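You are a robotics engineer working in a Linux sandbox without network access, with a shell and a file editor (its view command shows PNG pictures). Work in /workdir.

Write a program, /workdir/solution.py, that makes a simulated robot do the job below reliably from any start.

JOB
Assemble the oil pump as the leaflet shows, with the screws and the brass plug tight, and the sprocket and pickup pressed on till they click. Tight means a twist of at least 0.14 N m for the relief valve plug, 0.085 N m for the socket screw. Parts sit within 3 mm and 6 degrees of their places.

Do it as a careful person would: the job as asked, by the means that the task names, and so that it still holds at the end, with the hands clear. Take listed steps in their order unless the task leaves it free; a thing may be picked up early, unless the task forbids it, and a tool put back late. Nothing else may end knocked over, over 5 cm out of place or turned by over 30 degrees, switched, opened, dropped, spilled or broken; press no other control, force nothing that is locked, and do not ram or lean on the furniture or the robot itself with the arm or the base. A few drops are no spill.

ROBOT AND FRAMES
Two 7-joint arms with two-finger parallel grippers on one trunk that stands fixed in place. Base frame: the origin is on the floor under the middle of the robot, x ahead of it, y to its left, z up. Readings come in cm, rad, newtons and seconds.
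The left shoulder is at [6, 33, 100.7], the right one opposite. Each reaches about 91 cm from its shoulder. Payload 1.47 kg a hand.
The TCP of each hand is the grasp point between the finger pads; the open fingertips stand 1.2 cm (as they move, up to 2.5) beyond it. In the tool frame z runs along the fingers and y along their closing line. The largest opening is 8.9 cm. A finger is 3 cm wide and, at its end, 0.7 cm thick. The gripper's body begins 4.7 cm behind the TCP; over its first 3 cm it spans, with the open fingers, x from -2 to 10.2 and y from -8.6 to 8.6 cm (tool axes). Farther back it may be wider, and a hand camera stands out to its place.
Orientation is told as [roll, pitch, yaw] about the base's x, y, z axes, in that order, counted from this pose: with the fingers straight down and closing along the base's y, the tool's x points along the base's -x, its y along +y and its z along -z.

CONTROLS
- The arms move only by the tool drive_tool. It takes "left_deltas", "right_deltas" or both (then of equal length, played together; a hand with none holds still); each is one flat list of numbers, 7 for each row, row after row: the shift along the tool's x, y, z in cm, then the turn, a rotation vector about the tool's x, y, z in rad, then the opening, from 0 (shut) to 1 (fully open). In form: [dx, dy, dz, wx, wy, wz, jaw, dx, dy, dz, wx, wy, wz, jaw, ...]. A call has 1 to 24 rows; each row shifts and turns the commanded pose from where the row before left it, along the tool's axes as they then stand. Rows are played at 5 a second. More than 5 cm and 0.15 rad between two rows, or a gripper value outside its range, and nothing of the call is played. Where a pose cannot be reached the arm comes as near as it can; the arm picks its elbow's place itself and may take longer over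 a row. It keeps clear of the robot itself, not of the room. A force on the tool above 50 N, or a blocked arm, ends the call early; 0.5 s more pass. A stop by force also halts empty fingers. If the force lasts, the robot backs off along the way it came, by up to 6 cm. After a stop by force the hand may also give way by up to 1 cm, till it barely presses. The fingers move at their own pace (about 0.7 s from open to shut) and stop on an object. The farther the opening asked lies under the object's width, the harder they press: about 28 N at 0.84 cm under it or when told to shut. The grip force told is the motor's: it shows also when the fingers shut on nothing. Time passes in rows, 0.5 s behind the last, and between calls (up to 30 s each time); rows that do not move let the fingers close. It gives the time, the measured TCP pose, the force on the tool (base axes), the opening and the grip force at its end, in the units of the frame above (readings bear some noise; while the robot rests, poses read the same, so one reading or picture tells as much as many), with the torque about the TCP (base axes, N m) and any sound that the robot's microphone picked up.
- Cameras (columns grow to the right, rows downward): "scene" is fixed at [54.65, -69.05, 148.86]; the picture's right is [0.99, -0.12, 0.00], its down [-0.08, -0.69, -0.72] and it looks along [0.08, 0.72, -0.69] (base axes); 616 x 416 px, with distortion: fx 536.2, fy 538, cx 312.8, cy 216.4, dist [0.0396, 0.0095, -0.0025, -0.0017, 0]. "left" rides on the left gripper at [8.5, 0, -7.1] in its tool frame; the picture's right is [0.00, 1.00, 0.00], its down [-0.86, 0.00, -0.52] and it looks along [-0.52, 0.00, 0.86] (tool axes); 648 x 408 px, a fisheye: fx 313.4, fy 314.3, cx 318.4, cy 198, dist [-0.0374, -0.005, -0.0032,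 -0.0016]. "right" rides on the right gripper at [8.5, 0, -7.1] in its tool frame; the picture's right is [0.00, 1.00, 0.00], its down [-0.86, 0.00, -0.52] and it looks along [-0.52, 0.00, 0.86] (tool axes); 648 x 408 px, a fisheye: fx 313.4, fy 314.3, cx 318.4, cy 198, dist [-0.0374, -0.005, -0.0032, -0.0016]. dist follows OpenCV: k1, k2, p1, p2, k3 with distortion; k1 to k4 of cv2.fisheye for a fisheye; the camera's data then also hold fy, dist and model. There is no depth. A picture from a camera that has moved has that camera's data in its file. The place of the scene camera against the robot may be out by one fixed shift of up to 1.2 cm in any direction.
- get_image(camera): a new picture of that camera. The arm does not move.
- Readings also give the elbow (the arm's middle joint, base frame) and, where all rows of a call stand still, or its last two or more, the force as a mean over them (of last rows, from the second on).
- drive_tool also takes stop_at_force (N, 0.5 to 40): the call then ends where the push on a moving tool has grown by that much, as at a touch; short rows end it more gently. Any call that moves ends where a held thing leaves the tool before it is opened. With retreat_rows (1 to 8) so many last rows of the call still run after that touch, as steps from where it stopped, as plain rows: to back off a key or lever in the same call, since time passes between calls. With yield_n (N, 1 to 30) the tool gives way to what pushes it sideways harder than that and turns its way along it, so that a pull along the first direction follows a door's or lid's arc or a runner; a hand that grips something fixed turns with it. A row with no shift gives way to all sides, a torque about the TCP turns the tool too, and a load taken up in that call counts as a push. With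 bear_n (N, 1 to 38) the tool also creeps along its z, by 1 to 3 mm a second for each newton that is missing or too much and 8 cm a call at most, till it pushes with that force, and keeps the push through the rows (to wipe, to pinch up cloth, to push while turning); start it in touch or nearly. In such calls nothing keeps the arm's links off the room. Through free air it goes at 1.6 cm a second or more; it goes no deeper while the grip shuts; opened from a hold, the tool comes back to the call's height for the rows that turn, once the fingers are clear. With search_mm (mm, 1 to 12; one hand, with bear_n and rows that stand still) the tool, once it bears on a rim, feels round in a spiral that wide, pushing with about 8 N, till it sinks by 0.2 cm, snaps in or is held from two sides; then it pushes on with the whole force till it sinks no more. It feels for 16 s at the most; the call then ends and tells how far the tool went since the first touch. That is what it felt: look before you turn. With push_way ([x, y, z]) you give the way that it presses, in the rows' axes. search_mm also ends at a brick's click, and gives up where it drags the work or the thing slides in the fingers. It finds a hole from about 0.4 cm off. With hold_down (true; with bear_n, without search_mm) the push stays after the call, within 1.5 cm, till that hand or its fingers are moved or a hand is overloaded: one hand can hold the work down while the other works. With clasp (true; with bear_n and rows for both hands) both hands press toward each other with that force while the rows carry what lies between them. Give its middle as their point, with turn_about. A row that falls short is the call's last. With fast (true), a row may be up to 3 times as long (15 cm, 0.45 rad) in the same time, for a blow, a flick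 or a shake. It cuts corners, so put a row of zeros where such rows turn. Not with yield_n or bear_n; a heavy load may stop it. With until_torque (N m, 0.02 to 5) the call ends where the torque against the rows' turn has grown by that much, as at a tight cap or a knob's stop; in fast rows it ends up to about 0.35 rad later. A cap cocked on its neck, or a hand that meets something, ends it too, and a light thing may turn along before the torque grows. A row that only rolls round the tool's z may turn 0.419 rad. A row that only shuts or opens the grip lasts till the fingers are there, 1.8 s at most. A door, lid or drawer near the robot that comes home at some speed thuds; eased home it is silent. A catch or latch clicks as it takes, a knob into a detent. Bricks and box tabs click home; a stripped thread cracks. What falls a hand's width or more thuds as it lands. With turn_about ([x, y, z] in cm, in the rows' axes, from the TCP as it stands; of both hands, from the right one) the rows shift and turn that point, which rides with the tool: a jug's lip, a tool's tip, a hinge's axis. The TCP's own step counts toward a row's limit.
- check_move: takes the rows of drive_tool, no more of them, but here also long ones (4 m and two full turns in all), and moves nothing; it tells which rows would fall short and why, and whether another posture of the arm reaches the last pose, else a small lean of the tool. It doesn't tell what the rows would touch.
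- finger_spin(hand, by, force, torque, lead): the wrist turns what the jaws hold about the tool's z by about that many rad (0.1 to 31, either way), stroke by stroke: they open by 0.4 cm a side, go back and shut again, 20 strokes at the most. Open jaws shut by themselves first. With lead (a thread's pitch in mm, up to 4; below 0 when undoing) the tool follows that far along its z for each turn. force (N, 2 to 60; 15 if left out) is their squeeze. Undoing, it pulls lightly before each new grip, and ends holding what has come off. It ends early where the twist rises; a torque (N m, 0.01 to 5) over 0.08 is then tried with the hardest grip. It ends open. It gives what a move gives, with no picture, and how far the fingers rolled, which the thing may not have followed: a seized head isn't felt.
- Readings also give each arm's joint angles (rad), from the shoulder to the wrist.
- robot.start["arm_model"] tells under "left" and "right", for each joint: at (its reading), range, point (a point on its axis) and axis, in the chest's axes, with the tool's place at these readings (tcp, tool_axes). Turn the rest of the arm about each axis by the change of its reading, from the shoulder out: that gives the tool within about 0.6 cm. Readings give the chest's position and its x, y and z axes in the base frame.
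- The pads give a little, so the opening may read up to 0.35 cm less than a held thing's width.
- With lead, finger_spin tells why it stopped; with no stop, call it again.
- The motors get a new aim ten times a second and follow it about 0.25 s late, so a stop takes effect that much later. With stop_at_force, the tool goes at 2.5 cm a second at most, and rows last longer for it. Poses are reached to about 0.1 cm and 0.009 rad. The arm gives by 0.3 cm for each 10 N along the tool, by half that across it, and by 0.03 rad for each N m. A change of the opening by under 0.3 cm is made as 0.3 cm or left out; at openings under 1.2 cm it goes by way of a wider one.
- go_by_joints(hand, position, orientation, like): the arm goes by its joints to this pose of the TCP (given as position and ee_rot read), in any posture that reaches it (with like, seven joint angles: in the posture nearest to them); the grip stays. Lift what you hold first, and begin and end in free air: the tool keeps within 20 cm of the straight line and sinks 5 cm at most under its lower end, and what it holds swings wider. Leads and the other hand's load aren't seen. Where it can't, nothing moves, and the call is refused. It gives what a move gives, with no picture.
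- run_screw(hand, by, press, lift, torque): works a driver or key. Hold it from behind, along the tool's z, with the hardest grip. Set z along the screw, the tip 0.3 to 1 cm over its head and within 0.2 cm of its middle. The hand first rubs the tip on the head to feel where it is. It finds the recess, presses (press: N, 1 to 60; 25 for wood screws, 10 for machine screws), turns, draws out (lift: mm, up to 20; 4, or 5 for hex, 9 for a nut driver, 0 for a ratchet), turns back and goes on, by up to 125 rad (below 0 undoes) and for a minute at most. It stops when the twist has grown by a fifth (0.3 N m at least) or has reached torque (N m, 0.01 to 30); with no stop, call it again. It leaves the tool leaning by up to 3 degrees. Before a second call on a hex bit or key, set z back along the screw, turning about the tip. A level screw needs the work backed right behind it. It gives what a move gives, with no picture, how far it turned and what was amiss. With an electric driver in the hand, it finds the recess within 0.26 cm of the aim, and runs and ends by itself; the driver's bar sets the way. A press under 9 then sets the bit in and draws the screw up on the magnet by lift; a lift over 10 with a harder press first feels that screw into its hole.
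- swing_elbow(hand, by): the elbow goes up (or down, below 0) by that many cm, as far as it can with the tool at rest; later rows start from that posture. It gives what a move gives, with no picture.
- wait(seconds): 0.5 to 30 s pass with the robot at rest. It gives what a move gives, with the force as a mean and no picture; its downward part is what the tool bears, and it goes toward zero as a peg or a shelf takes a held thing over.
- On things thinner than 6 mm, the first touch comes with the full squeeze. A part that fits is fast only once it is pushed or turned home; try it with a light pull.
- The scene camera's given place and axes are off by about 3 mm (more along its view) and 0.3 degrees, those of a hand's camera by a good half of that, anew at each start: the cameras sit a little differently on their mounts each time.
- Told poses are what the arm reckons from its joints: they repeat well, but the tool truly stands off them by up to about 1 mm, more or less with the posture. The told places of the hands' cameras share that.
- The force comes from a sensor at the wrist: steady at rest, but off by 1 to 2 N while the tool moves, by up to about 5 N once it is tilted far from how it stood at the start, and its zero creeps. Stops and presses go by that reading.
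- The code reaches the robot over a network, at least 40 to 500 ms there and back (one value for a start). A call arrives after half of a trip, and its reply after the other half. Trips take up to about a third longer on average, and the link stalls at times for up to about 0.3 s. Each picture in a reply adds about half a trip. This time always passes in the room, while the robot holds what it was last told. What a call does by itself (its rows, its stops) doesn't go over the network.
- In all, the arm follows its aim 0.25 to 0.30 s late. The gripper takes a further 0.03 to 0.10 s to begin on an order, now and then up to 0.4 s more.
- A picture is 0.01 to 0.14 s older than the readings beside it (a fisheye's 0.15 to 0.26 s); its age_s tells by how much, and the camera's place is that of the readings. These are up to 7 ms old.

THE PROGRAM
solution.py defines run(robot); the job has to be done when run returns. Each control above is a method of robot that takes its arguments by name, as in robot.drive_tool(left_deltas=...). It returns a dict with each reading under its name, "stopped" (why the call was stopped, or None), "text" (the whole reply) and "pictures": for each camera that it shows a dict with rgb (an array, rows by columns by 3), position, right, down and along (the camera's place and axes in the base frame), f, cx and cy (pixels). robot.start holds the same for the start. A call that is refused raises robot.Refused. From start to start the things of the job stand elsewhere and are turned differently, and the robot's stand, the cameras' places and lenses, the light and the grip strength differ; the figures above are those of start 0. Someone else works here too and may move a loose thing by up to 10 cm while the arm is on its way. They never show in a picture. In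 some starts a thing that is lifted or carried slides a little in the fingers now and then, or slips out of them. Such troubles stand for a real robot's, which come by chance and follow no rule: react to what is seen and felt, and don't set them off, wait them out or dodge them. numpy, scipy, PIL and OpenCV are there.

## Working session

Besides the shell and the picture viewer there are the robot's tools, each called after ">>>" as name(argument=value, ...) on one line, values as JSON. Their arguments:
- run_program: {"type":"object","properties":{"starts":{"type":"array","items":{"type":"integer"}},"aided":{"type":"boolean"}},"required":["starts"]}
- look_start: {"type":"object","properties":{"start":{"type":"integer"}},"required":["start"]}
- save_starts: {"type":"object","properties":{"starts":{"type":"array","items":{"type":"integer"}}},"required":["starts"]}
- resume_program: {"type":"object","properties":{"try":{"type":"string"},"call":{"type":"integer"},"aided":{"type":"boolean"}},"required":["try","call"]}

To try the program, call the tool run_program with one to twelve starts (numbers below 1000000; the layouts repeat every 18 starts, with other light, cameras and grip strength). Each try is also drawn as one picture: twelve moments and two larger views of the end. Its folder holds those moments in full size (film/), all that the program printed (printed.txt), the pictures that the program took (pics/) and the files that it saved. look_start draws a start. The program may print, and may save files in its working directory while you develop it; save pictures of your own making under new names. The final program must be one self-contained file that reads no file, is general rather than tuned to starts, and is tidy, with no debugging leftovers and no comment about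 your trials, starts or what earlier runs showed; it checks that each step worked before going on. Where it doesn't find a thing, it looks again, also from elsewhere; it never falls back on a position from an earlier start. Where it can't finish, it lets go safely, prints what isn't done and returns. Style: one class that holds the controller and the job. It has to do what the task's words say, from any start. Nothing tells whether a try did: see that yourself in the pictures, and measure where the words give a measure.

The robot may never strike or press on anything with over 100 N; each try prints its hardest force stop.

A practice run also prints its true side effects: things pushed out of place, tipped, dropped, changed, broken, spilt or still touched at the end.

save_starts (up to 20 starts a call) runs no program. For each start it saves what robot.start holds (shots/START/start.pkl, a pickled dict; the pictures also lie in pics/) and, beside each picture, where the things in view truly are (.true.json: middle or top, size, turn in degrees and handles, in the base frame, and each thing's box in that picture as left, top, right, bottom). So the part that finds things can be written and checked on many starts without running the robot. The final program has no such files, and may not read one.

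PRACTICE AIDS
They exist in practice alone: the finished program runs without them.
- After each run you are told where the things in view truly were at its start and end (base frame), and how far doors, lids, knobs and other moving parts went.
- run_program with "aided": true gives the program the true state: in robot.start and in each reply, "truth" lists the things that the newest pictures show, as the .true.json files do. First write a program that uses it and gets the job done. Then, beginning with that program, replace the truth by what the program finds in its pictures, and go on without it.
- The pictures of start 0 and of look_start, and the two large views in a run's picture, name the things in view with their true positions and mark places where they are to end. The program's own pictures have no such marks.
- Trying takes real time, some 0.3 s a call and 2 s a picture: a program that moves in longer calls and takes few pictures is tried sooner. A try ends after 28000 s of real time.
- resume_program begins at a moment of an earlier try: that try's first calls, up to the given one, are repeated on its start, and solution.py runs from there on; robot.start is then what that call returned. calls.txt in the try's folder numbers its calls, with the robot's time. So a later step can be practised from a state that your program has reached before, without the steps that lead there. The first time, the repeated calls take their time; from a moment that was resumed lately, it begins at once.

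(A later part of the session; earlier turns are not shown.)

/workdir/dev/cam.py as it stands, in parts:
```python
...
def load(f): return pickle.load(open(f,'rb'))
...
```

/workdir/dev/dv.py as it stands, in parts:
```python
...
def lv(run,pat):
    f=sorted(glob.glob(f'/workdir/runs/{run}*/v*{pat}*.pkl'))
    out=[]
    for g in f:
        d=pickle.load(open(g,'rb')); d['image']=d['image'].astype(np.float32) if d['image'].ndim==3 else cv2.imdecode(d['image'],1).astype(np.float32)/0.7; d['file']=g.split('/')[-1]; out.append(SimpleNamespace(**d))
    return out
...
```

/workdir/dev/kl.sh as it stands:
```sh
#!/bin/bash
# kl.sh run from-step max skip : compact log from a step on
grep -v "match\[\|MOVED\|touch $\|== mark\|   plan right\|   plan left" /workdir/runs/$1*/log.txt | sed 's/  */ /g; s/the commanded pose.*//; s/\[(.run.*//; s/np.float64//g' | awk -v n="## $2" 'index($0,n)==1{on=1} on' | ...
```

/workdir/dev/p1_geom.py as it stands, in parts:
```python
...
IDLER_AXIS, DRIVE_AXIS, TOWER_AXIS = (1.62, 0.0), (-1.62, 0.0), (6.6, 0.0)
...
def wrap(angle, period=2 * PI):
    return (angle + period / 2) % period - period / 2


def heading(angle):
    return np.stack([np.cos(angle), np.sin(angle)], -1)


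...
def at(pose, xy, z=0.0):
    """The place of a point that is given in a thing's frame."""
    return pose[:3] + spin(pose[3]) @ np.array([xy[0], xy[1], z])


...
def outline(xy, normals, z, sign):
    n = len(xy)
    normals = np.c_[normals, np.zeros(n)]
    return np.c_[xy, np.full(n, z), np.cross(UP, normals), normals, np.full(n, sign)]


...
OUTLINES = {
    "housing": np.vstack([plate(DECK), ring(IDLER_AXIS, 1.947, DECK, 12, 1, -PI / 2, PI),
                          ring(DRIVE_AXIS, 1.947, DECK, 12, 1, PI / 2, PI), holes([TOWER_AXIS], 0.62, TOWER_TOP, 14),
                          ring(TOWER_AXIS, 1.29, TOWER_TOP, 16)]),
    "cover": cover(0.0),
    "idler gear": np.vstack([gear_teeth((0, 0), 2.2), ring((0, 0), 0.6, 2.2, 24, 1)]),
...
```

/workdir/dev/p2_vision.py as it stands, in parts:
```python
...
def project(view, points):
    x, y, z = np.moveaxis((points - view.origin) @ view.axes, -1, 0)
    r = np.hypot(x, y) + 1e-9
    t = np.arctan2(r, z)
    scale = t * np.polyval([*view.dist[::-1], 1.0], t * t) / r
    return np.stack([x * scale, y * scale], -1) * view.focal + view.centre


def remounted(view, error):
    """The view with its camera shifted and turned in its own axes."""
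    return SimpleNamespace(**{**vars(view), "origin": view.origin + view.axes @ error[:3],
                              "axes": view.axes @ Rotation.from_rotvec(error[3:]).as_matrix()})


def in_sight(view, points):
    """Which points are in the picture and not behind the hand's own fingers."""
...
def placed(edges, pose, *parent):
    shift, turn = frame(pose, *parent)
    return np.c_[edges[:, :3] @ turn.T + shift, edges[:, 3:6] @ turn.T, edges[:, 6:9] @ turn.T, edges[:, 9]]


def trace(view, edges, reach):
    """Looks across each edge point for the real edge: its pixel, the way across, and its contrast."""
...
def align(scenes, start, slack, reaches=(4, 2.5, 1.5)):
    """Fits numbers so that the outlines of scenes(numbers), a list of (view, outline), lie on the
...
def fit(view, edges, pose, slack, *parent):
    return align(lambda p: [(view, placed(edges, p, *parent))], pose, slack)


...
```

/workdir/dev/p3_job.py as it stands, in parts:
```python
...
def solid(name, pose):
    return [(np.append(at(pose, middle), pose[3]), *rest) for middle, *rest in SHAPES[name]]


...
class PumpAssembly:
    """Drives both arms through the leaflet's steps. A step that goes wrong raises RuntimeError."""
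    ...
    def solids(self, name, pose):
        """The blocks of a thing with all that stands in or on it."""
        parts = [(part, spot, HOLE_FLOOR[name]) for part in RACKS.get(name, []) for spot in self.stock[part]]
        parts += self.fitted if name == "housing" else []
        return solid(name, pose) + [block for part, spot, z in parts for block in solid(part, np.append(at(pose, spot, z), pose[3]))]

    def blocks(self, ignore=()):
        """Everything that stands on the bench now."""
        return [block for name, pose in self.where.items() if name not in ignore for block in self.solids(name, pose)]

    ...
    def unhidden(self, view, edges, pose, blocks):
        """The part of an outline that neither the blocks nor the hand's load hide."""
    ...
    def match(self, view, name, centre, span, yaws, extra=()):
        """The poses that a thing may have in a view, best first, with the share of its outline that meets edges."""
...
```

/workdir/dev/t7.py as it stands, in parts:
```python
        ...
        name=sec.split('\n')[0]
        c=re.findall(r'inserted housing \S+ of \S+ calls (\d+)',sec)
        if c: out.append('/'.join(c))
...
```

```bash
cd /workdir/dev; grep -h "   cal" ../runs/04[136]*/log.txt | sed 's/  */ /g' | head -80; python3 -c "
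from dv import *
v=lv('046_start150','')[14]; print(v.file, v.hand)
for t in v.truth: print({k:t[k] for k in t if k in('name','centre','yaw','tilt')})
"; grep -n "cal \|match" ../runs/046_start150/log.txt | sed -n 1,40p | cut -c1-120
```

```text
 cal [60.35 -0.86 73.99 4.69] [ 0.1 0.03 -0.12] [-0.4 0.36 0.26]
 cal [60.26 -1.05 73.97 4.69] [ 0.23 -0.07 0.2 ] [-0.09 0.09 0.02]
 cal [60.06 -1.44 73.9 -1.57] [-0.13 0.09 0.28] [-0.26 0.31 -0.2 ]
 cal [60.01 -1.41 74.02 -1.58] [-0.02 0.01 -0.43] [ 0.23 -0.13 0.55]
 cal [59.98 -1.08 73.82 -1.58] [ 0.08 -0.02 0.08] [-0.25 -0.33 0.59]
 cal [60.01 -1.05 74.01 -1.57] [-0.06 -0.09 0.18] [0.15 0.24 0.08]
 cal [60.1 -1. 73.89 -1.57] [-0.03 -0.06 -0.17] [-0.01 0.41 -0.09]
 cal [60.03 -0.98 74.04 -1.58] [ 0.06 0.27 -0.19] [-0.21 0.03 0.87]
 cal [60.08 -1.17 73.93 -1.57] [-0.13 0.06 -0.12] [ 0.12 0.29 -0.11]
 cal [60.11 -1.12 74.02 -1.56] [-0.15 0. 0.29] [ 0. 0.49 -0.8 ]
 cal [60.25 -1.23 73.98 -1.56] [-0.1 0.15 0.04] [-0.34 0.23 -0.58]
 cal [60.2 -1.18 74.09 -1.56] [-0. 0.12 -0.36] [-0.18 0.09 -0.35]
 cal [60.16 -1.34 73.89 -1.57] [-0.02 0.13 0.17] [-0.03 -0.06 0.38]
 cal [60.12 -1.34 74.04 -1.59] [0.15 0.24 0.01] [ 0.43 -0.73 1.63]
 cal [60.37 -1.42 73.96 -1.6 ] [0.18 0. 0.13] [-0.48 -0.85 2.25]
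 cal [60.18 -1.33 74.15 -1.57] [ 0. 0.16 -0.44] [-0.26 -0.19 0.27]
 cal [60.09 -1. 73.81 -1.57] [-0.08 -0.24 0.02] [-0. 0.05 -0.01]
 cal [60.1 -1.04 73.99 -1.57] [-0.18 0.16 0.07] [0.07 0.02 0.02]
 cal [60.3 -1.11 73.96 -1.58] [-0.01 0.12 -0.18] [-0.5 0.48 0.05]
 cal [60.21 -1.08 74.02 -1.58] [0.06 0.04 0.15] [-0.17 -0.02 -0.07]
 cal [59.77 -1.13 74.05 4.79] [-0.06 0.06 0. ] [-0.27 -0.21 0.96]
 cal [59.67 -1.24 73.97 4.79] [ 0.01 -0.05 0.2 ] [-0.12 -0.21 0.62]
 cal [59.93 -1.02 74. -1.58] [ 0.03 -0.09 -0. ] [-0.11 -0.07 0.39]
 cal [59.97 -1.09 74.02 -1.57] [ 0.03 -0.13 0.41] [-0.47 0.1 -0.44]
 cal [60.15 -0.77 73.91 -1.56] [ 0.14 -0.04 -0.17] [-0.3 0.12 -0.48]
 cal [60.22 -0.83 73.92 -1.57] [0.08 0.11 0.34] [-0.01 -0.04 0.83]
 cal [60.17 -1.08 73.86 -1.57] [ 0.06 -0.02 0.14] [-0.01 0.46 -0.09]
 cal [60.19 -1.13 74.19 -1.56] [-0.09 0.08 0.01] [-0.29 0.46 -1.17]
 cal [60.31 -1.11 74. -1.56] [-0.06 0.15 -0.26] [-0.08 0.15 -0.6 ]
 cal [60.36 -1.16 73.98 -1.56] [ 0.01 -0.16 -0.17] [-0.54 0.61 -0.39]
 cal [60.09 -1.01 73.94 -1.57] [ 0.1 -0.02 -0.14] [-0.38 -0. -0.7 ]
 cal [60.09 -1.04 74.02 -1.57] [-0.06 -0.23 0.01] [-0.1 -0.24 -0.14]
 cal [60.22 -0.83 73.91 -1.56] [ 0.16 -0.06 -0.13] [-0.29 0.29 -0.63]
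 cal [60.25 -0.96 74.03 -1.56] [ 0.08 0.05 -0.1 ] [-0.09 0.39 -0.24]
 cal [60.18 -0.62 74.04 -1.57] [ 0.17 -0.07 -0.3 ] [-0.01 -0.02 0.11]
 cal [60.09 -0.67 74.1 -1.57] [ 0.1 0. -0.14] [-0.2 0.33 0.17]
 cal [60.48 -1.27 74.1 4.67] [-0.01 0.19 0.44] [ 0.03 -0.03 0.73]
 cal [60.35 -1.31 74.08 4.68] [-0.04 0.03 -0.27] [-0.2 0.22 -0.28]
 cal [60.21 -0.98 74.06 -1.57] [ 0.11 0. -0.08] [0.14 0.18 0.07]
 cal [60.17 -0.97 74.03 -1.57] [-0.01 0.03 -0.05] [-0.36 0.38 -0.13]
 cal [60.25 -1.2 73.93 -1.58] [ 0.06 -0.01 -0.02] [-0.29 -0.33 0.16]
 cal [60.2 -1.26 74.04 -1.57] [0. 0.05 0.08] [-0.05 0.3 -0.62]
 cal [60.19 -0.59 73.9 -1.58] [ 0.13 -0.11 -0.41] [ 0.05 -0.04 0.32]
 cal [60.09 -0.57 74.1 -1.58] [ 0.16 -0. -0.08] [-0.31 0.12 0.63]
 cal [60. -0.88 74.08 -1.58] [-0.05 -0.17 -0.04] [-0.32 0.3 0.43]
 cal [60.11 -0.94 74.06 -1.57] [0.1 0.06 0.25] [ 0.02 -0.15 0.19]
 cal [60.17 -0.8 73.96 -1.57] [-0.02 -0.11 -0.32] [-0.27 0.03 0.66]
 cal [60.12 -0.76 74.05 -1.56] [-0.05 0.14 0.01] [ 0.17 0.11 -0.2 ]
 cal [59.98 -0.82 73.88 -1.56] [-0.05 0.04 0.31] [-0.16 0.3 -1.01]
 cal [60.09 -0.77 74.14 -1.59] [0.24 0.03 0.08] [-0.14 -0.97 2.46]
 cal [60.26 -1.32 74.01 -1.57] [-0.05 -0.01 0.02] [-0.49 0.17 0.07]
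 cal [60.24 -1.21 74.11 -1.57] [-0.15 0.15 -0.37] [-0.24 0.1 -0.3 ]
 cal [60.39 -1.06 73.94 -1.57] [-0.06 0.15 -0.08] [-0.39 -0.02 -0.11]
 cal [60.44 -0.71 74.89 -1.61] [ 0.25 0.39 -0.65] [ 0.36 -1.08 3.37]
 cal [60.09 -1.34 73.96 -1.58] [ 0.05 -0.01 0.22] [-0.28 -0.26 0.62]
 cal [59.99 -1.48 74. -1.57] [ 0.08 0.09 -0.38] [ 0.04 0.06 -0.16]
 cal [59.62 -1.05 73.92 4.8 ] [-0.03 0.03 -0.02] [-0.04 0.76 -1.1 ]
 cal [59.51 -0.96 74.03 4.8 ] [ 0. -0.07 -0.23] [ 0.28 0.23 -0.14]
 cal [60.05 -1.01 73.99 -1.56] [-0.15 0. -0.29] [-0.15 0.09 -0.29]
 cal [60.05 -0.96 73.97 -1.57] [-0.01 0.03 0.13] [ 0.08 0.35 -0.19]
 cal [60.03 -1.06 73.97 -1.57] [-0.23 -0.09 -0.04] [-0.31 0.01 -0.85]
 cal [60.13 -1.02 73.99 -1.58] [-0.08 -0.02 -0.23] [-0.26 0.25 -0.3 ]
 cal [60.19 -0.93 73.96 -1.58] [ 0.03 -0.09 -0.01] [-0.19 -0.11 1.51]
 cal [60.07 -0.96 73.98 -1.57] [ 0.02 0.2 -0.11] [ 0.1 0.04 -0.02]
 cal [60.34 -0.93 73.98 -1.58] [ 0.16 -0.02 -0.09] [-0.11 -0.09 0.87]
 cal [60.25 -0.94 74.01 -1.58] [ 0.08 0.21 -0.08] [-0.2 0.31 -0. ]
 cal [60.11 -1.28 74.04 -1.57] [0.08 0.12 0.11] [-0.2 -0.1 0.02]
 cal [60.17 -1.28 74.02 -1.57] [-0.13 -0.2 0.22] [-0.16 0.13 -0.51]
 cal [60.22 -1.13 73.98 -1.57] [0.09 0.15 0.22] [-0.01 0.14 -0.27]
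 cal [60.15 -1.06 74.08 -1.57] [0.06 0.02 0.06] [-0.41 0.34 -0.49]
 cal [60.17 -1.03 73.95 -1.55] [-0.21 0.05 0.1 ] [ 0.03 0.81 -1.92]
 cal [60.35 -1.22 74.03 -1.57] [-0.02 0.16 -0.04] [-0.11 0.26 -0.25]
v0082_.pkl left
{'name': 'pump housing', 'centre': [60.1, -2.7, 76.7], 'yaw': -90.0, 'tilt': 0}
{'name': 'dowel pin', 'centre': [59.0, 23.0, 75.9], 'yaw': -90.0, 'tilt': 0}
{'name': 'dowel pin', 'centre': [59.0, 19.0, 75.9], 'yaw': -90.0, 'tilt': 0}
{'name': 'idler spindle', 'centre': [59.0, 14.5, 76.2], 'yaw': -90.0, 'tilt': 0}
{'name': 'idler gear', 'centre': [68.8, 7.7, 75.1], 'yaw': -95.0, 'tilt': 0}
{'name': 'drive gear', 'centre': [64.0, 14.5, 78.2], 'yaw': -90.0, 'tilt': 0}
{'name': 'relief plunger', 'centre': [64.0, 23.0, 75.6], 'yaw': -90.0, 'tilt': 0}
{'name': 'relief spring', 'centre': [64.0, 19.0, 75.8], 'yaw': -90.0, 'tilt': 0}
{'name': 'pump cover', 'centre': [87.3, 19.1, 75.3], 'yaw': -57.0, 'tilt': 0}
{'name': 'socket screw', 'centre': [58.9, -18.1, 75.8], 'yaw': -90.0, 'tilt': 0}
{'name': 'socket screw', 'centre': [58.9, -21.7, 75.8], 'yaw': -90.0, 'tilt': 0}
{'name': 'socket screw', 'centre': [58.9, -25.3, 75.8], 'yaw': -90.0, 'tilt': 0}
{'name': 'socket screw', 'centre': [58.9, -28.9, 75.8], 'yaw': -90.0, 'tilt': 0}
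{'name': 'relief valve plug', 'centre': [63.9, -18.7, 75.8], 'yaw': -90.0, 'tilt': 0}
{'name': 'drive sprocket', 'centre': [73.5, -17.6, 74.8], 'yaw': -97.0, 'tilt': 0}
{'name': 'oil pickup', 'centre': [63.9, -23.9, 77.9], 'yaw': -90.0, 'tilt': 0}
4:    match[6] cover 20 [87.36 19.05 73.62  5.29] 1.00 1.39
5:    match[6] sprocket 20 [86.15 16.76 74.    0.12] 0.48 0.66
6:    match[6] pin rack 20 [61.56 18.44 73.72 -0.  ] 1.00 1.41
7:    match[6] screw rack 20 [61.55 18.93 73.7  -0.  ] 0.84 1.08
8:    match[6] key block 20 [83.38 20.48 73.9   0.57] 0.46 0.68
9:    match[10] sprocket 20 [ 73.63 -17.58  74.     0.11] 0.68 0.95
10:    match[10] pin rack 20 [ 61.54 -24.06  74.16  -0.  ] 0.86 1.11
11:    match[10] screw rack 20 [ 61.56 -23.53  74.22  -0.  ] 0.98 1.43
12:    match[10] key block 20 [ 75.65 -26.65  73.8    0.01] 0.69 1.08
13:    match[13] housing 20 [73.97 -3.35 74.25  4.79] 0.92 1.37
14:    match[13] idler gear 20 [65.03  0.65 74.    0.22] 0.76 0.97
15:    match[13] sprocket 20 [ 73.61 -17.74  74.     0.11] 0.82 1.08
16:    match[13] pin rack 20 [72.02 -4.74 73.67  3.2 ] 0.47 0.61
17:    match[13] key block 20 [72.95 -2.58 74.04  0.08] 0.43 0.64
21:    match[18] idler gear 1.0 [64.86  0.34 74.    0.22] 0.85 1.24
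28:    match[33] idler gear 1.0 [68.75  7.41 74.    0.21] 0.82 1.19
29:    match[37] housing 1.0 [74.01 -3.33 74.14  4.78] 0.94 1.37
30:    match[50] housing 1.0 [61.23 -0.96 74.11  4.54] 0.90 1.02
31:    match[53] housing 1.0 [61.24 -0.98 74.13  4.54] 0.92 1.37
32:    match[66] housing 1.0 [60.11 -1.2  74.13 -1.57] 0.91 1.37
33:    match[69] housing 1.0 [60.03 -1.21 74.11 -1.58] 0.94 1.40
34:    match[72] housing 1.0 [60.14 -1.34 74.19 -1.57] 0.94 1.37
35:    match[75] housing 1.0 [60.18 -1.45 74.11 -1.58] 0.95 1.40
36:   cal [60.09 -1.34 73.96 -1.58] [ 0.05 -0.01  0.22] [-0.28 -0.26  0.62]
37:    match[79] housing 1.0 [60.13 -1.41 73.63 -1.58] 0.94 1.30
38:    match[82] housing 1.0 [60.13 -1.45 73.63 -1.57] 0.97 1.36
39:    match[85] housing 1.0 [59.85 -1.51 73.63 -1.58] 0.95 1.35
40:   cal [59.99 -1.48 74.   -1.57] [ 0.08  0.09 -0.38] [ 0.04  0.06 -0.16]
43:    match[90] pin rack 1.0 [61.43 18.36 74.02  0.  ] 0.98 1.44
46:    match[103] housing 1.0 [59.99 -1.45 74.04 -1.57] 0.95 1.24
53:    match[116] idler gear 1.0 [68.8   7.65 74.    0.22] 0.99 1.40
61:    match[133] housing 1.0 [60.   -1.46 74.02 -1.57] 0.89 1.21
70:    match[156] pin rack 1.0 [61.45 18.37 74.05 -0.  ] 0.99 1.36
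74:    match[172] housing 1.0 [60.02 -1.49 74.01 -1.57] 1.00 1.25
81:    match[192] pin rack 1.0 [61.42 18.37 74.01  0.  ] 0.98 1.36
84:    match[205] housing 1.0 [60.01 -1.5  73.99 -1.57] 0.97 1.33
94:    match[239] pin rack 1.0 [61.42 18.4  74.06  0.  ] 0.97 1.34
97:    match[252] housing 1.0 [60.02 -1.45 74.02 -1.57] 0.87 1.09
106:    match[285] pin rack 1.0 [61.45 18.37 74.04 -0.  ] 0.97 1.32
109:    match[298] housing 1.0 [59.96 -1.47 73.98 -1.57] 0.95 1.23
```

```bash
cd /workdir/dev; cat > t8.py <<'E'
from dv import *
import re, os
from multiprocessing import Pool
def load1(run,n):
    g=glob.glob(f'/workdir/runs/{run}/v{n:04d}_*.pkl')[0]
    d=pickle.load(open(g,'rb')); d['image']=cv2.imdecode(d['image'],1).astype(np.float32)/0.7; d['file']=g.split('/')[-1]; return SimpleNamespace(**d)
def data(run):
    L=open(f'/workdir/runs/{run}/log.txt').read().split('\n'); ms=[]; cals=[]; later=[]
    for l in L:
        m=re.match(r'\s+match\[(\d+)\] (housing|pin rack|screw rack) 1.0 \[([^\]]*)\] ([0-9.]+)',l)
        if m:
            e=(int(m[1]),m[2],np.array(m[3].split(),float),float(m[4])); ms.append(e)
            if len(cals)>=2: later.append(e)
        if l.startswith('   cal'): cals.append(ms[-3:])
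    return cals[-2:],later
def align2(scenes,start,slack,reaches,w):
    start, slack = np.asarray(start, float), np.asarray(slack, float)
    free, steps = slack > 0, np.zeros(np.count_nonzero(slack))
    def numbers(steps):
        values = start.copy(); values[free] += steps * slack[free]; return values
    def misses(steps):
        return np.concatenate([((project(view, edges[keep, :3]) - uv) * across).sum(1) for (view, edges), (keep, uv, across) in zip(scenes(numbers(steps)), found)] + [np.tile(0.1*steps,w)])
    for reach in reaches:
        found, expected = [], 0
        for view, edges in scenes(numbers(steps)):
            uv, across, contrast = trace(view, edges, reach); visible = in_sight(view, edges[:, :3]); keep = visible & (contrast > 3.0)
            found.append((keep, uv[keep], across[keep])); expected += max(visible.sum(), 0.4 * len(edges))
        steps = least_squares(misses, steps, loss="cauchy", f_scale=reach / 4, xtol=1e-4, ftol=1e-4, max_nfev=25).x
    return numbers(steps), np.count_nonzero(abs(misses(steps)[:-w*len(steps)]) < 0.6) / expected
VAR={'A':([1,1,1,.3]+[.3]*3+[.005]*3,0,0),'B':([1,1,1,.3]+[.3]*3+[.003,.003,0],0,0),'C':([1,1,1,.3]+[.3]*3+[0]*3,0,0),
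     'D':([1,1,0,.3]+[.3]*3+[.003,.003,0],1,0),'E':([1,1,0,.3]+[.3]*3+[0]*3,1,0),'F':([1,1,1,.3]+[.3]*3+[.003]*3,0,200),'G':([1,1,0,.3]+[.3]*3+[.003]*3,1,200)}
def one(run):
    cals,later=data(run); out=[]
    LV=[(e,load1(run,e[0])) for e in later]
    for c in cals:
        vs=[load1(run,e[0]) for e in c]; hand=vs[0].hand
        o=(vs[0].origin-vs[0].tcp)@vs[0].tool
        res={}
        cur=None
        L=[l for l in open(f'/workdir/runs/{run}/log.txt') if l.startswith('   cal')]
        mk=pickle.load(open(f'/workdir/runs/{run}/mark_3.pkl','rb'))['mount'][hand]
        raw=[]
        for e,v in LV:
            if v.hand==hand and e[3]>0.6 and len(raw)<16:
                ax=v.axes@Rotation.from_rotvec(mk[3:]).as_matrix().T
                raw.append((e,SimpleNamespace(**{**vars(v),'axes':ax,'origin':v.origin-ax@mk[:3]})))
        for k,(slack,fz,w) in VAR.items():
            p=c[-1][2].copy()
            if fz: p[2]=74.0
            sc=lambda x:[(remounted(v,x[4:]),placed(OUTLINES['housing'],x[:4])) for v in vs]
            x0=np.r_[p,np.zeros(6)]
            x,sh=align2(sc,x0,slack,(8,5,3,2,1.5),w) if w else align(sc,x0,slack,(8,5,3,2,1.5))
            errs=[]
            for e,v in raw:
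                j=PumpAssembly.__new__(PumpAssembly); j.fitted=v.fitted; j.stock=v.stock; j.where=v.where; j.held={'left':None,'right':None}
                v2=remounted(v,x[4:]); name=e[1]
                if name=='housing':
                    t=[t for t in v.truth if t['name']=='pump housing']
                    if not t: continue
                    T=np.array([*t[0]['centre'][:2],74,np.radians(t[0]['yaw'])]); T[:2]-=1.35*heading(e[2][3])
                else: T=np.array([61.5,18.5 if name=='pin rack' else -23.5,74,0])
                bl=j.blocks([name])+j.solids(name,e[2])
                if v.held:
                    og,ax=v.tcp+v.tool@v.held.foot,v.tool@v.held.axes; bl=bl+solid(v.held.name,np.append(og,np.arctan2(ax[1,0],ax[0,0])))
                seen=j.unhidden(v2,j.outline(name),e[2],bl)
                f,s=fit(v2,seen,e[2],[1,1,.2,.2])
                errs.append((name,(f-T)[:3]))
            res[k]=(x,sh,errs)
        out.append((run,hand,res))
    return out
if __name__=='__main__':
    runs=sorted(os.path.basename(r) for r in glob.glob('/workdir/runs/04[136]_*'))
    with Pool(2) as p: R=sum(p.map(one,runs,1),[])
    pickle.dump(R,open('t8.pkl','wb'))
E
time OMP_NUM_THREADS=1 python3 t8.py
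cat > t8b.py <<'E'
import pickle,numpy as np
np.set_printoptions(precision=3,suppress=True,linewidth=170)
R=pickle.load(open('t8.pkl','rb'))
for k in R[0][2]:
  for hand in('left','right'):
    s=k+' '+hand[0]
    for nm in ('housing','rack'):
        M=np.array([np.mean([e for n,e in r[2][k][2] if n.endswith(nm)],0) for r in R if r[1]==hand and '149' not in r[0] and any(n.endswith(nm) for n,e in r[2][k][2])])
        s+=f' {nm} {M.mean(0)} sd {M.std(0)} max {np.hypot(*(M-M.mean(0))[:,:2].T).max():.2f}'
    X=np.array([r[2][k][0] for r in R if r[1]==hand]); print(s,'z sd %.3f'%X[:,2].std(),'minshare %.2f'%min(r[2][k][1] for r in R if r[1]==hand))
for r in R:
    if r[1]=='left' and r[0][-3:] in('147','149'):
        for k,(x,sh,errs) in r[2].items(): print(r[0],k,x,'%.2f'%sh,np.mean([e for n,e in errs],0) if errs else '')
E
python3 t8b.py
```

```text
A l housing [-0.024 -0.01   0.032] sd [0.049 0.048 0.055] max 0.16 rack [-0.008 -0.019  0.063] sd [0.054 0.047 0.059] max 0.18 z sd 0.147 minshare 0.65
A r housing [-0.012  0.021 -0.055] sd [0.043 0.053 0.066] max 0.22 rack [ 0.002 -0.013 -0.03 ] sd [0.041 0.07  0.061] max 0.25 z sd 0.066 minshare 0.83
B l housing [-0.023 -0.009  0.032] sd [0.052 0.048 0.055] max 0.16 rack [-0.011 -0.021  0.061] sd [0.047 0.047 0.057] max 0.15 z sd 0.054 minshare 0.71
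B r housing [-0.014  0.02  -0.054] sd [0.041 0.053 0.072] max 0.22 rack [ 0.003 -0.011 -0.029] sd [0.046 0.061 0.069] max 0.21 z sd 0.068 minshare 0.72
C l housing [-0.022 -0.008  0.038] sd [0.053 0.049 0.059] max 0.16 rack [-0.011 -0.017  0.064] sd [0.047 0.046 0.059] max 0.15 z sd 0.054 minshare 0.71
C r housing [-0.015  0.021 -0.045] sd [0.042 0.055 0.071] max 0.22 rack [ 0.006 -0.011 -0.019] sd [0.045 0.062 0.067] max 0.21 z sd 0.069 minshare 0.69
D l housing [-0.023 -0.012  0.001] sd [0.052 0.048 0.016] max 0.15 rack [-0.009 -0.021  0.032] sd [0.047 0.046 0.02 ] max 0.15 z sd 0.000 minshare 0.68
D r housing [-0.016  0.02  -0.016] sd [0.043 0.053 0.02 ] max 0.22 rack [ 0.004 -0.012  0.007] sd [0.046 0.061 0.02 ] max 0.21 z sd 0.000 minshare 0.71
E l housing [-0.021 -0.009  0.011] sd [0.053 0.048 0.023] max 0.15 rack [-0.01  -0.016  0.036] sd [0.047 0.046 0.023] max 0.15 z sd 0.000 minshare 0.68
E r housing [-0.016  0.02  -0.014] sd [0.043 0.055 0.021] max 0.22 rack [ 0.005 -0.012  0.01 ] sd [0.046 0.061 0.018] max 0.21 z sd 0.000 minshare 0.64
F l housing [-0.023 -0.008  0.036] sd [0.052 0.049 0.057] max 0.16 rack [-0.011 -0.018  0.064] sd [0.047 0.046 0.058] max 0.15 z sd 0.054 minshare 0.74
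F r housing [-0.014  0.021 -0.049] sd [0.042 0.054 0.069] max 0.22 rack [ 0.005 -0.011 -0.022] sd [0.044 0.062 0.065] max 0.22 z sd 0.067 minshare 0.74
G l housing [-0.022 -0.01   0.009] sd [0.052 0.048 0.019] max 0.15 rack [-0.01  -0.017  0.035] sd [0.047 0.046 0.022] max 0.15 z sd 0.000 minshare 0.67
G r housing [-0.016  0.02  -0.015] sd [0.043 0.054 0.02 ] max 0.22 rack [ 0.005 -0.012  0.009] sd [0.045 0.062 0.017] max 0.22 z sd 0.000 minshare 0.71
046_start147 A [60.088 -0.77  74.14  -1.594  0.237  0.033  0.079 -0.001 -0.01   0.025] 0.93 [0.039 0.005 0.139]
046_start147 B [60.073 -0.773 74.074 -1.571  0.149 -0.1    0.151 -0.007 -0.005  0.   ] 0.71 [ 0.03  -0.005  0.068]
046_start147 C [60.073 -0.77  74.059 -1.568  0.076  0.013  0.128  0.     0.     0.   ] 0.71 [ 0.039 -0.001  0.082]
046_start147 D [60.076 -0.771 74.    -1.57   0.127 -0.119  0.202 -0.006 -0.003  0.   ] 0.72 [ 0.036 -0.004  0.007]
046_start147 E [60.075 -0.769 74.    -1.568  0.079 -0.016  0.175  0.     0.     0.   ] 0.71 [0.042 0.001 0.028]
046_start147 F [60.074 -0.774 74.093 -1.572  0.095  0.007  0.108 -0.001 -0.001  0.004] 0.74 [ 0.036 -0.003  0.105]
046_start147 G [60.076 -0.77  74.    -1.57   0.089 -0.034  0.18  -0.001 -0.001  0.001] 0.71 [ 0.041 -0.     0.024]
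046_start149 A [60.436 -0.721 74.866 -1.604  0.245  0.374 -0.621  0.003 -0.01   0.032] 0.65 [-0.038  0.233  0.92 ]
046_start149 B [60.368 -1.063 74.094 -1.571  0.22   0.148  0.193 -0.002  0.003  0.   ] 0.85 [ 0.111 -0.039  0.795]
046_start149 C [60.368 -1.06  74.098 -1.571  0.264  0.176  0.183  0.     0.     0.   ] 0.86 [0.114 0.008 0.803]
046_start149 D [60.373 -1.073 74.    -1.57   0.194  0.071  0.261 -0.004  0.005  0.   ] 0.80 [ 0.121 -0.041  0.755]
046_start149 E [60.375 -1.07  74.    -1.571  0.27   0.135  0.246  0.     0.     0.   ] 0.80 [ 0.125 -0.036  0.767]
046_start149 F [60.368 -1.061 74.097 -1.571  0.247  0.167  0.184 -0.     0.001 -0.   ] 0.87 [ 0.111 -0.039  0.799]
046_start149 G [60.374 -1.071 74.    -1.57   0.251  0.124  0.247 -0.001  0.001 -0.   ] 0.80 [ 0.122 -0.038  0.759]
real	2m32.388s
user	4m52.210s
sys	0m2.789s
```

```bash
cd /workdir/dev; W=700 ./kl.sh 046_start147 "fit the drive gear" 22 0; for r in ../runs/04[136]*; do awk '/^## fit the drive gear/{on=1} /^## fit dowel 1/{on=0} on' $r/log.txt | grep "press\|inserted\|excess\|true" | sed -E 's/  */ /g; s/ \[[^]]*\]//; s/true\[[^]]*\] drive gear//; s/ w .*//; s/ inserted housing/ins/; s/ of 2.10//' | tr -d '\n' | cut -c1-190; echo; done
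```

```text
## fit the drive gear
 grip left drive gear 1.2 [-0.57 0.39 0.09] [0.06 0. 7.5 ]
 T160[-0.01 -0.07 0.16]t0 i[ 0.11 -0.01 7.5 ] p2.62 T176[-0.1 0.05 0.07]t1 p2.60 T197[-0.13 0.04 0.11]t5 p1.06 T210[-0.25 0.07 -0.03]t8 p2.46 p2.44 T223[-0.32 -0.01 0.14]t9
 gauged [ 0.11 -0.01 7.5 ] [ 0.11 -0.01 7.41] at [67.61 0.93]
 p2.47 p2.51 p2.45 T256[-0.34 0.03 0.04]t13 p2.41 T266[-0.44 0. -0.06]t17 p2.35 p2.08 T291[-0.58 -0.07 -0.15]t21 p1.80 p1.84 p2.59 T322[-0.64 0.03 -0.17]t25 p2.54 T339[-0.79 -0. -0.29]t29 T342[-0.91 -0.04 -0.42]t33 p1.05 T354[-1. -0.01 -0.5 ]t37 T355[-1.12 -0.01 -0.65]t42 T356[-1.25 -0.01 -0.74]t49 T357[-1.31 0.04 -0.83]t56 T358[-1.32 0.01 -0.99]t63 T359[-1.39 0.04 -1.14]t67 p0.43
 inserted housing 2.17 of 2.10 calls 195 [-0.65 0.8 ]
 excess -0.48
!! fit the drive gear: the drive gear stands -0.5 cm off its seat (367) 
 round[396] drive gear [59.38 1.67 75. ] 0.02 [70.93 18.48 77.36] tilt 124 TRUE ([59.3, 1.0, 78.0], 89)
 round[406] drive gear [57. 0. 75.] 0.00
 round[416] drive gear [71. 0. 75.] 0.00
 round[426] drive gear [57. 20. 75.] 0.04 [70.44 20.08 77.48] tilt 93 TRUE ([59.3, 1.0, 78.0], 89)
 round[436] drive gear [71. 20. 75.] 0.37 [83.3 16.71 75.79] tilt 90 TRUE ([59.3, 1.0, 78.0], 89)
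 round[446] drive gear [83.3 16.71 75.79] 0.00
 round[456] drive gear [ 57. -21. 75.] 0.00
 round[466] drive gear [ 71. -21. 75.] 0.00
 TIP
 tipped [('pump housing', [54.7, -3.5, 76.7], 0), ('idler spindle', [54.7, -3.7, 75.8], 1), ('idler gear', [54.7, -3.7, 76.3], 0), ('drive gear', [54.1, 1.2, 78.0], 86)]
 round[498] drive gear [63.42 -0.97 75. ] 0.03 [70.19 18.58 78.1 ] tilt 52 TRUE ([54.1, 1.2, 78.0], 86)
 round[508] drive gear [57. 0. 75.] 0.00
 round[518] drive gear [71. 0. 75.] 0.00
 round[528] drive gear [ 57. -21. 75.] 0.00
  tilt 0  tilt 0ins 2.15 calls 6 press 12 0.0 7.46 -> 7.45 excess 0.05

  tilt 0ins 2.15 calls 5 press 12 0.0 7.38 -> 7.38 excess -0.02

  tilt 0ins 2.14 calls 5 press 12 0.0 7.40 -> 7.40 excess 0.00

  tilt 0  tilt 1ins 2.13 calls 5 press 12 0.0 7.35 -> 7.35 excess -0.05

  tilt 0  tilt 30  tilt 20  tilt 3 press 4 0.14 1.51 -> 1.50 press 4 0.14 1.52 -> 1.48 press 4 0.14 1.49 -> 1.50 inserted pin rack 0.70 of 0.75 calls 24  tilt 0  tilt 0ins 2.06 calls 5 press

  tilt 0  tilt 0ins 2.09 calls 5 press 12 0.0 7.32 -> 7.33 excess -0.07

  tilt 0ins 2.09 calls 5 press 12 0.0 7.41 -> 7.41 excess 0.01

  tilt 0  tilt 105  tilt 87  tilt 90  tilt 0  tilt 0 press 9 0.14 0.94 -> 0.69ins 1.91 calls 12 press 12 0.0 7.29 -> 7.28 excess -0.12

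  tilt 0 press 9 0.14 1.10 -> 0.50ins 2.10 calls 11 press 12 0.0 7.41 -> 7.40 excess 0.00

  tilt 0ins 2.13 calls 5 press 12 0.0 7.38 -> 7.38 excess -0.02

  tilt 0 press 9 0.14 1.02 -> 0.63ins 1.97 calls 9 press 12 0.0 7.40 -> 7.40 excess 0.00

  tilt 0ins 2.15 calls 10 press 12 0.0 7.39 -> 7.39 excess -0.01

  tilt 0 press 9 0.14 1.12 -> 0.64ins 1.96 calls 10 press 12 0.0 7.47 -> 7.46 excess 0.06

  tilt 0ins 2.18 calls 5 press 12 0.0 7.37 -> 7.37 excess -0.03

  tilt 0ins 2.05 calls 5 press 12 0.0 7.40 -> 7.39 excess -0.01

  tilt 0ins 2.06 calls 10 press 12 0.0 7.33 -> 7.33 excess -0.07

  tilt 0 press 9 0.14 1.03 -> 0.47ins 2.13 calls 9 press 12 0.0 7.37 -> 7.37 excess -0.03

  tilt 0 press 9 0.14 0.90 -> 0.60ins 2.00 calls 11 press 12 0.0 7.30 -> 7.30 excess -0.10

  tilt 0  tilt 0ins 2.05 calls 6 press 12 0.0 7.34 -> 7.35 excess -0.05

  tilt 0ins 2.19 calls 5 press 12 0.0 7.41 -> 7.40 excess 0.00

  tilt 0 press 9 0.14 0.94 -> 0.56ins 2.04 calls 9 press 12 0.0 7.41 -> 7.40 excess 0.00

  tilt 0ins 2.13 calls 7  tilt 0 press 12 0.0 7.32 -> 7.32 excess -0.08

  tilt 0 press 9 0.14 1.06 -> 0.49ins 2.11 calls 9 press 12 0.0 7.35 -> 7.35 excess -0.05

  tilt 0ins 2.07 calls 7 press 12 0.0 7.37 -> 7.37 excess -0.03

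  tilt 0 press 9 0.14 2.62 -> 2.62  tilt 1 press 9 0.14 2.59 -> 2.60  tilt 5 press 9 0.14 2.26 -> 1.06  tilt 8 press 9 0.14 2.53 -> 2.46 press 9 0.14 2.46 -> 2.44  tilt 9 press 9 0.14 2.52 -

  tilt 0 press 9 0.14 0.95 -> 0.59ins 2.01 calls 14 press 12 0.0 7.34 -> 7.34 excess -0.06


  tilt 0ins 2.10 calls 5 press 12 0.0 7.38 -> 7.37 excess -0.03

  tilt 1ins 2.12 calls 5 press 12 0.0 7.31 -> 7.34 excess -0.06

  tilt 0  tilt 0ins 2.08 calls 5 press 12 0.0 7.40 -> 7.40 excess 0.00

  tilt 0 press 9 0.14 0.94 -> 0.62ins 1.98 calls 9 press 12 0.0 7.37 -> 7.37 excess -0.03

  tilt 0 press 9 0.14 1.02 -> 0.52ins 2.08 calls 10 press 12 0.0 7.41 -> 7.41 excess 0.01

  tilt 0ins 2.04 calls 7 press 12 0.0 7.37 -> 7.37 excess -0.03

  tilt 0 press 9 0.14 1.06 -> 0.47ins 2.13 calls 9 press 12 0.0 7.40 -> 7.40 excess -0.00

  tilt 1ins 2.10 calls 5 press 12 0.0 7.38 -> 7.38 excess -0.02

  tilt 1  tilt 0 press 9 0.14 1.03 -> 0.43ins 2.17 calls 10 press 12 0.0 7.37 -> 7.36 excess -0.04
```

```bash
cd /workdir/dev; cat > t9.py <<'E'
from dv import *
import os
for r in sorted(glob.glob('/workdir/runs/04[136]_*')):
    fs=sorted(glob.glob(r+'/v*_drive gear.pkl'))
    for g in fs[1:2]:
        d=pickle.load(open(g,'rb')); T={t['name']:t for t in d['truth']}
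        if 'idler gear' in T and 'drive gear' in T and 'pump housing' in T:
            h=T['pump housing']; hp=np.array([*h['centre'][:2],74,np.radians(h['yaw'])]); hp[:2]-=1.35*heading(hp[3])
            foot=d['tcp']+d['tool']@d['held'].foot
            print(r[-3:],'idler %.0f'%wrap(T['idler gear']['yaw']-h['yaw'],36),'drive %.0f'%wrap(T['drive gear']['yaw']-h['yaw']-18,36),'true off',(np.array(T['drive gear']['centre'])-at(hp,DRIVE_AXIS))[:2].round(2),'told',(foot-at(d['where']['housing'],DRIVE_AXIS))[:2].round(2), d['held'].foot.round(2))
E
python3 t9.py; grep -n "fit the idler" -A16 ../runs/046_start147/log.txt | cut -c1-150
```

```text
123 idler 1 drive 1 true off [ 0.2  -0.07] told [ 0.06 -0.06] [ 0.03 -0.01  7.51]
124 idler -1 drive 0 true off [0.   0.03] told [ 0.05 -0.08] [-0.04 -0.02  7.47]
125 idler 0 drive 0 true off [0.   0.03] told [0.03 0.  ] [ 0.09 -0.01  7.47]
126 idler -1 drive 1 true off [ 0.15 -0.07] told [-0.06 -0.05] [ 0.02 -0.05  7.45]
127 idler 2 drive -15 true off [ 3.9  13.93] told [ 3.86 14.11] [0.01 0.01 7.51]
128 idler 0 drive 0 true off [-0.1   0.03] told [-0.03  0.04] [ 0.   -0.04  7.66]
129 idler -1 drive 2 true off [ 0.1  -0.07] told [-0.   -0.05] [-0.09 -0.08  7.52]
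130 idler 0 drive -9 true off [ 3.75 14.23] told [ 3.56 14.4 ] [ 0.1  -0.01  7.43]
131 idler 0 drive 0 true off [ 0.   -0.17] told [-0.12 -0.06] [0.07 0.01 7.43]
132 idler -2 drive 0 true off [ 0.15 -0.07] told [-0.03 -0.07] [ 0.05 -0.    7.56]
133 idler -1 drive 0 true off [ 0.06 -0.06] told [-0.02  0.  ] [ 0.07 -0.    7.5 ]
134 idler 0 drive 0 true off [-0.1  -0.07] told [-0.04 -0.02] [-0.06 -0.04  7.5 ]
135 idler -1 drive 0 true off [ 0.1  -0.17] told [0.06 0.  ] [0.09 0.08 7.43]
136 idler 1 drive 0 true off [0.   0.03] told [-0.02  0.06] [ 0.06 -0.02  7.53]
137 idler -1 drive 0 true off [ 0.   -0.07] told [-0.01 -0.01] [0.07 0.05 7.55]
138 idler 0 drive 1 true off [0.15 0.13] told [0.03 0.02] [0.08 0.02 7.49]
139 idler 0 drive -1 true off [-0.1  -0.07] told [-0.05 -0.03] [0.07 0.01 7.48]
140 idler 0 drive 2 true off [ 0.   -0.07] told [-0.06 -0.  ] [-0.01 -0.04  7.42]
141 idler 0 drive 0 true off [ 0.1  -0.07] told [ 0.08 -0.03] [ 0.07 -0.03  7.55]
142 idler 0 drive 1 true off [0.1  0.03] told [ 0.07 -0.02] [ 0.   -0.04  7.54]
143 idler 1 drive 1 true off [0.15 0.03] told [0.11 0.04] [0.07 0.01 7.49]
144 idler 1 drive 2 true off [0.15 0.13] told [-0.06 -0.02] [ 0.02 -0.07  7.53]
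145 idler -1 drive 0 true off [0.1  0.03] told [0.06 0.01] [0.01 0.01 7.5 ]
146 idler 1 drive 0 true off [ 0.   -0.07] told [-0.03  0.04] [ 0.04 -0.04  7.44]
147 idler -3 drive 1 true off [ 0.1  -0.07] told [-0.07 -0.01] [ 0.11 -0.01  7.5 ]
148 idler 0 drive 0 true off [ 0.   -0.07] told [-0.01 -0.04] [0.05 0.01 7.48]
150 idler 0 drive 0 true off [-0.1   0.03] told [-0.04  0.03] [-0.1  -0.03  7.52]
151 idler 0 drive 0 true off [0.21 0.04] told [ 0.05 -0.01] [ 0.04 -0.05  7.48]
152 idler -1 drive 1 true off [ 0.2  -0.07] told [-0.03 -0.02] [ 0.12 -0.04  7.47]
153 idler -1 drive 0 true off [ 0.1  -0.07] told [ 0.06 -0.01] [0.05 0.03 7.44]
154 idler 0 drive 0 true off [ 0.1  -0.07] told [0.05 0.07] [-0.02 -0.04  7.49]
155 idler 0 drive 1 true off [0.   0.03] told [-0.    0.04] [ 0.06 -0.06  7.54]
156 idler 0 drive 0 true off [ 0.   -0.07] told [-0.07 -0.02] [ 0.09 -0.02  7.44]
157 idler 0 drive 0 true off [ 0.   -0.07] told [ 0.03 -0.  ] [ 0.02 -0.02  7.54]
158 idler 1 drive 0 true off [-0.3   0.33] told [-0.13  0.13] [0.01 0.03 7.46]
45:## fit the idler gear
46-    plan left idler gear 157.0 [14. -6.] False
47-      MOVED[98 183s] idler gear [73.4 10.5 75.1] [73.8  3.2 75.1]
48-    match[100] idler gear 1.0 [74.04  8.72 74.14  0.58] 0.04 0.08
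49-    match[100] idler gear 11.0 [73.71  3.25 74.14  0.15] 1.00 1.39
50-    plan left idler gear 153.0 [13. -7.] False
51-    plan left idler gear 153.0 [13. -7.] False
52-    plan left idler gear 153.0 [13. -7.] False
53-    match[103] idler gear 1.0 [73.9   3.21 74.14  0.15] 0.95 1.31
54-    plan left idler gear 152.0 [13. -7.] False
55-    plan left idler gear 152.0 [13. -7.] False
56-    plan left idler gear 152.0 [13. -7.] False
57-   grip left idler gear 3.72 [-0.24 -0.14  0.14] [-1.15  0.    3.89]
58-      true[110 194s] idler gear [-0.11  0.03  0.11] tilt 0 w 3.72 F 27.4
59-      [113 200s] drive_tool stopped in row 11 (left hand): touch 
60-    match[118] idler gear 1.0 [69.74  5.57 74.14  0.14] 0.94 1.32
61-    plan left idler gear 260.0 [0. 0.] True
```

```bash
cd /workdir/dev; python3 - <<'E'
import glob,re,collections
out=collections.defaultdict(list)
for r in sorted(glob.glob('/workdir/runs/04[136]_*')):
    step=None; cur=[]
    for l in open(r+'/log.txt'):
        if l.startswith('##'): step=re.sub(r' \d','',l[3:].strip()); cur=[]
        m=re.match(r'   press 9 0.14 ([-0-9.]+) -> ([-0-9.]+)',l)
        if m: cur.append(m[1]+'>'+m[2])
        m=re.match(r'\s+true\[.*tilt (\d+)',l)
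        if m and cur: cur.append('t'+m[1])
        if l.startswith('   inserted housing') or l.startswith('!!'):
            if cur: out[step].append(r[-3:]+': '+' '.join(cur[:14]))
            cur=[]
for k,v in out.items(): print(k,len(v),' | '.join(v))
E
```

```text
fit the idler gear 12 123: 3.39>2.18 | 124: 3.25>2.46 | 125: 3.34>2.34 | 126: 3.41>2.39 | 132: 3.45>2.21 | 134: 3.41>2.41 | 138: 3.43>2.21 | 143: 3.42>2.37 | 144: 3.44>2.31 | 150: 3.30>2.36 | 151: 3.37>2.40 | 152: 3.37>2.40
fit dowel 62 123: 3.31>2.68 | 123: 3.29>2.68 | 124: 3.30>2.64 | 125: 3.23>2.68 | 125: 3.23>2.66 | 126: 3.32>2.62 | 126: 3.24>2.63 | 128: 3.27>2.62 | 128: 3.26>2.64 | 129: 3.28>2.65 | 129: 3.28>2.66 | 130: 3.30>2.64 | 130: 3.26>2.64 | 131: 3.35>2.68 | 131: 3.27>2.70 | 132: 3.35>2.64 | 132: 3.29>2.64 | 133: 3.30>2.62 | 134: 3.33>2.63 | 134: 3.28>2.62 | 135: 3.29>2.59 | 135: 3.28>2.63 | 136: 3.34>2.84 | 136: 3.35>2.60 | 137: 3.33>2.59 | 137: 3.34>2.59 | 138: 3.32>2.78 | 139: 3.37>2.65 | 139: 3.28>2.60 | 140: 3.34>2.69 | 140: 3.40>2.61 | 141: 3.31>2.66 | 141: 3.31>2.74 | 142: 3.27>2.67 | 142: 3.30>2.69 | 143: 3.37>2.69 | 143: 3.20>2.65 | 144: 3.34>2.61 | 144: 3.35>2.84 | 145: 3.35>2.64 | 145: 3.30>2.68 | 146: 3.23>2.63 | 148: 3.33>2.63 | 148: 3.32>2.69 | 150: 3.30>2.69 | 150: 3.33>2.61 | 151: 3.33>2.66 | 151: 3.29>2.61 | 152: 3.31>2.67 | 152: 3.25>2.68 | 153: 3.32>2.63 | 153: 3.26>2.61 | 154: 3.28>2.62 | 154: 3.23>2.68 | 155: 3.21>2.66 | 155: 3.30>2.62 | 156: 3.25>2.69 | 156: 3.26>2.66 | 157: 3.40>2.67 | 157: 3.31>2.72 | 158: 3.30>2.60 | 158: 3.28>2.64
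fit the plunger 10 123: 5.21>4.55 | 131: 5.19>4.42 | 134: 5.16>4.40 | 135: 5.15>4.40 | 137: 5.32>4.38 | 138: 5.35>4.37 | 146: 5.24>4.43 | 150: 5.31>4.46 | 151: 5.09>4.34 | 158: 5.37>4.37
fit the spring 2 123: 5.19>4.24 | 158: 5.25>4.23
fit the spindle 21 124: 1.01>0.38 | 128: 1.06>0.46 | 130: 0.98>0.39 | 132: 1.07>0.51 | 134: 1.05>0.49 | 135: 1.12>0.31 | 137: 1.10>0.48 | 138: 1.11>0.47 | 139: 1.15>0.44 | 143: 1.05>0.46 | 145: 1.23>0.50 | 146: 1.08>0.33 | 147: 1.08>0.32 | 148: 1.13>0.35 | 152: 1.09>0.46 | 153: 1.13>0.35 | 154: 1.01>0.43 | 155: 1.03>0.35 | 156: 1.13>0.49 | 157: 1.09>0.45 | 158: 1.16>0.42
press on the sprocket 16 124: 7.31>6.45 | 125: 7.30>6.44 | 128: 7.11>6.42 | 132: 7.23>6.43 | 134: 7.35>6.46 | 136: 7.12>6.49 | 137: 7.35>6.44 | 139: 7.33>6.43 | 143: 7.28>6.39 | 144: 7.22>6.42 | 145: 7.27>6.36 | 148: 7.15>6.53 | 152: 7.21>6.47 | 154: 7.19>6.42 | 155: 7.22>6.40 | 158: 7.22>6.34
fit the drive gear 15 130: 0.94>0.69 | 131: 1.10>0.50 | 133: 1.02>0.63 | 135: 1.12>0.64 | 139: 1.03>0.47 | 140: 0.90>0.60 | 143: 0.94>0.56 | 145: 1.06>0.49 | 147: 2.62>2.62 t1 2.59>2.60 t5 2.26>1.06 t8 2.53>2.46 2.46>2.44 t9 2.52>2.47 2.48>2.51 2.49>2.45 t13 2.46>2.41 | 147: 2.61>2.46 t10 2.46>2.22 2.37>2.33 2.40>2.34 t13 2.33>2.33 t13 2.44>2.40 2.44>2.32 t17 2.36>2.23 t13 2.98>2.36 | 148: 0.95>0.59 | 153: 0.94>0.62 | 154: 1.02>0.52 | 156: 1.06>0.47 | 158: 1.03>0.43
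press in the pickup 1 152: 4.95>3.84
```

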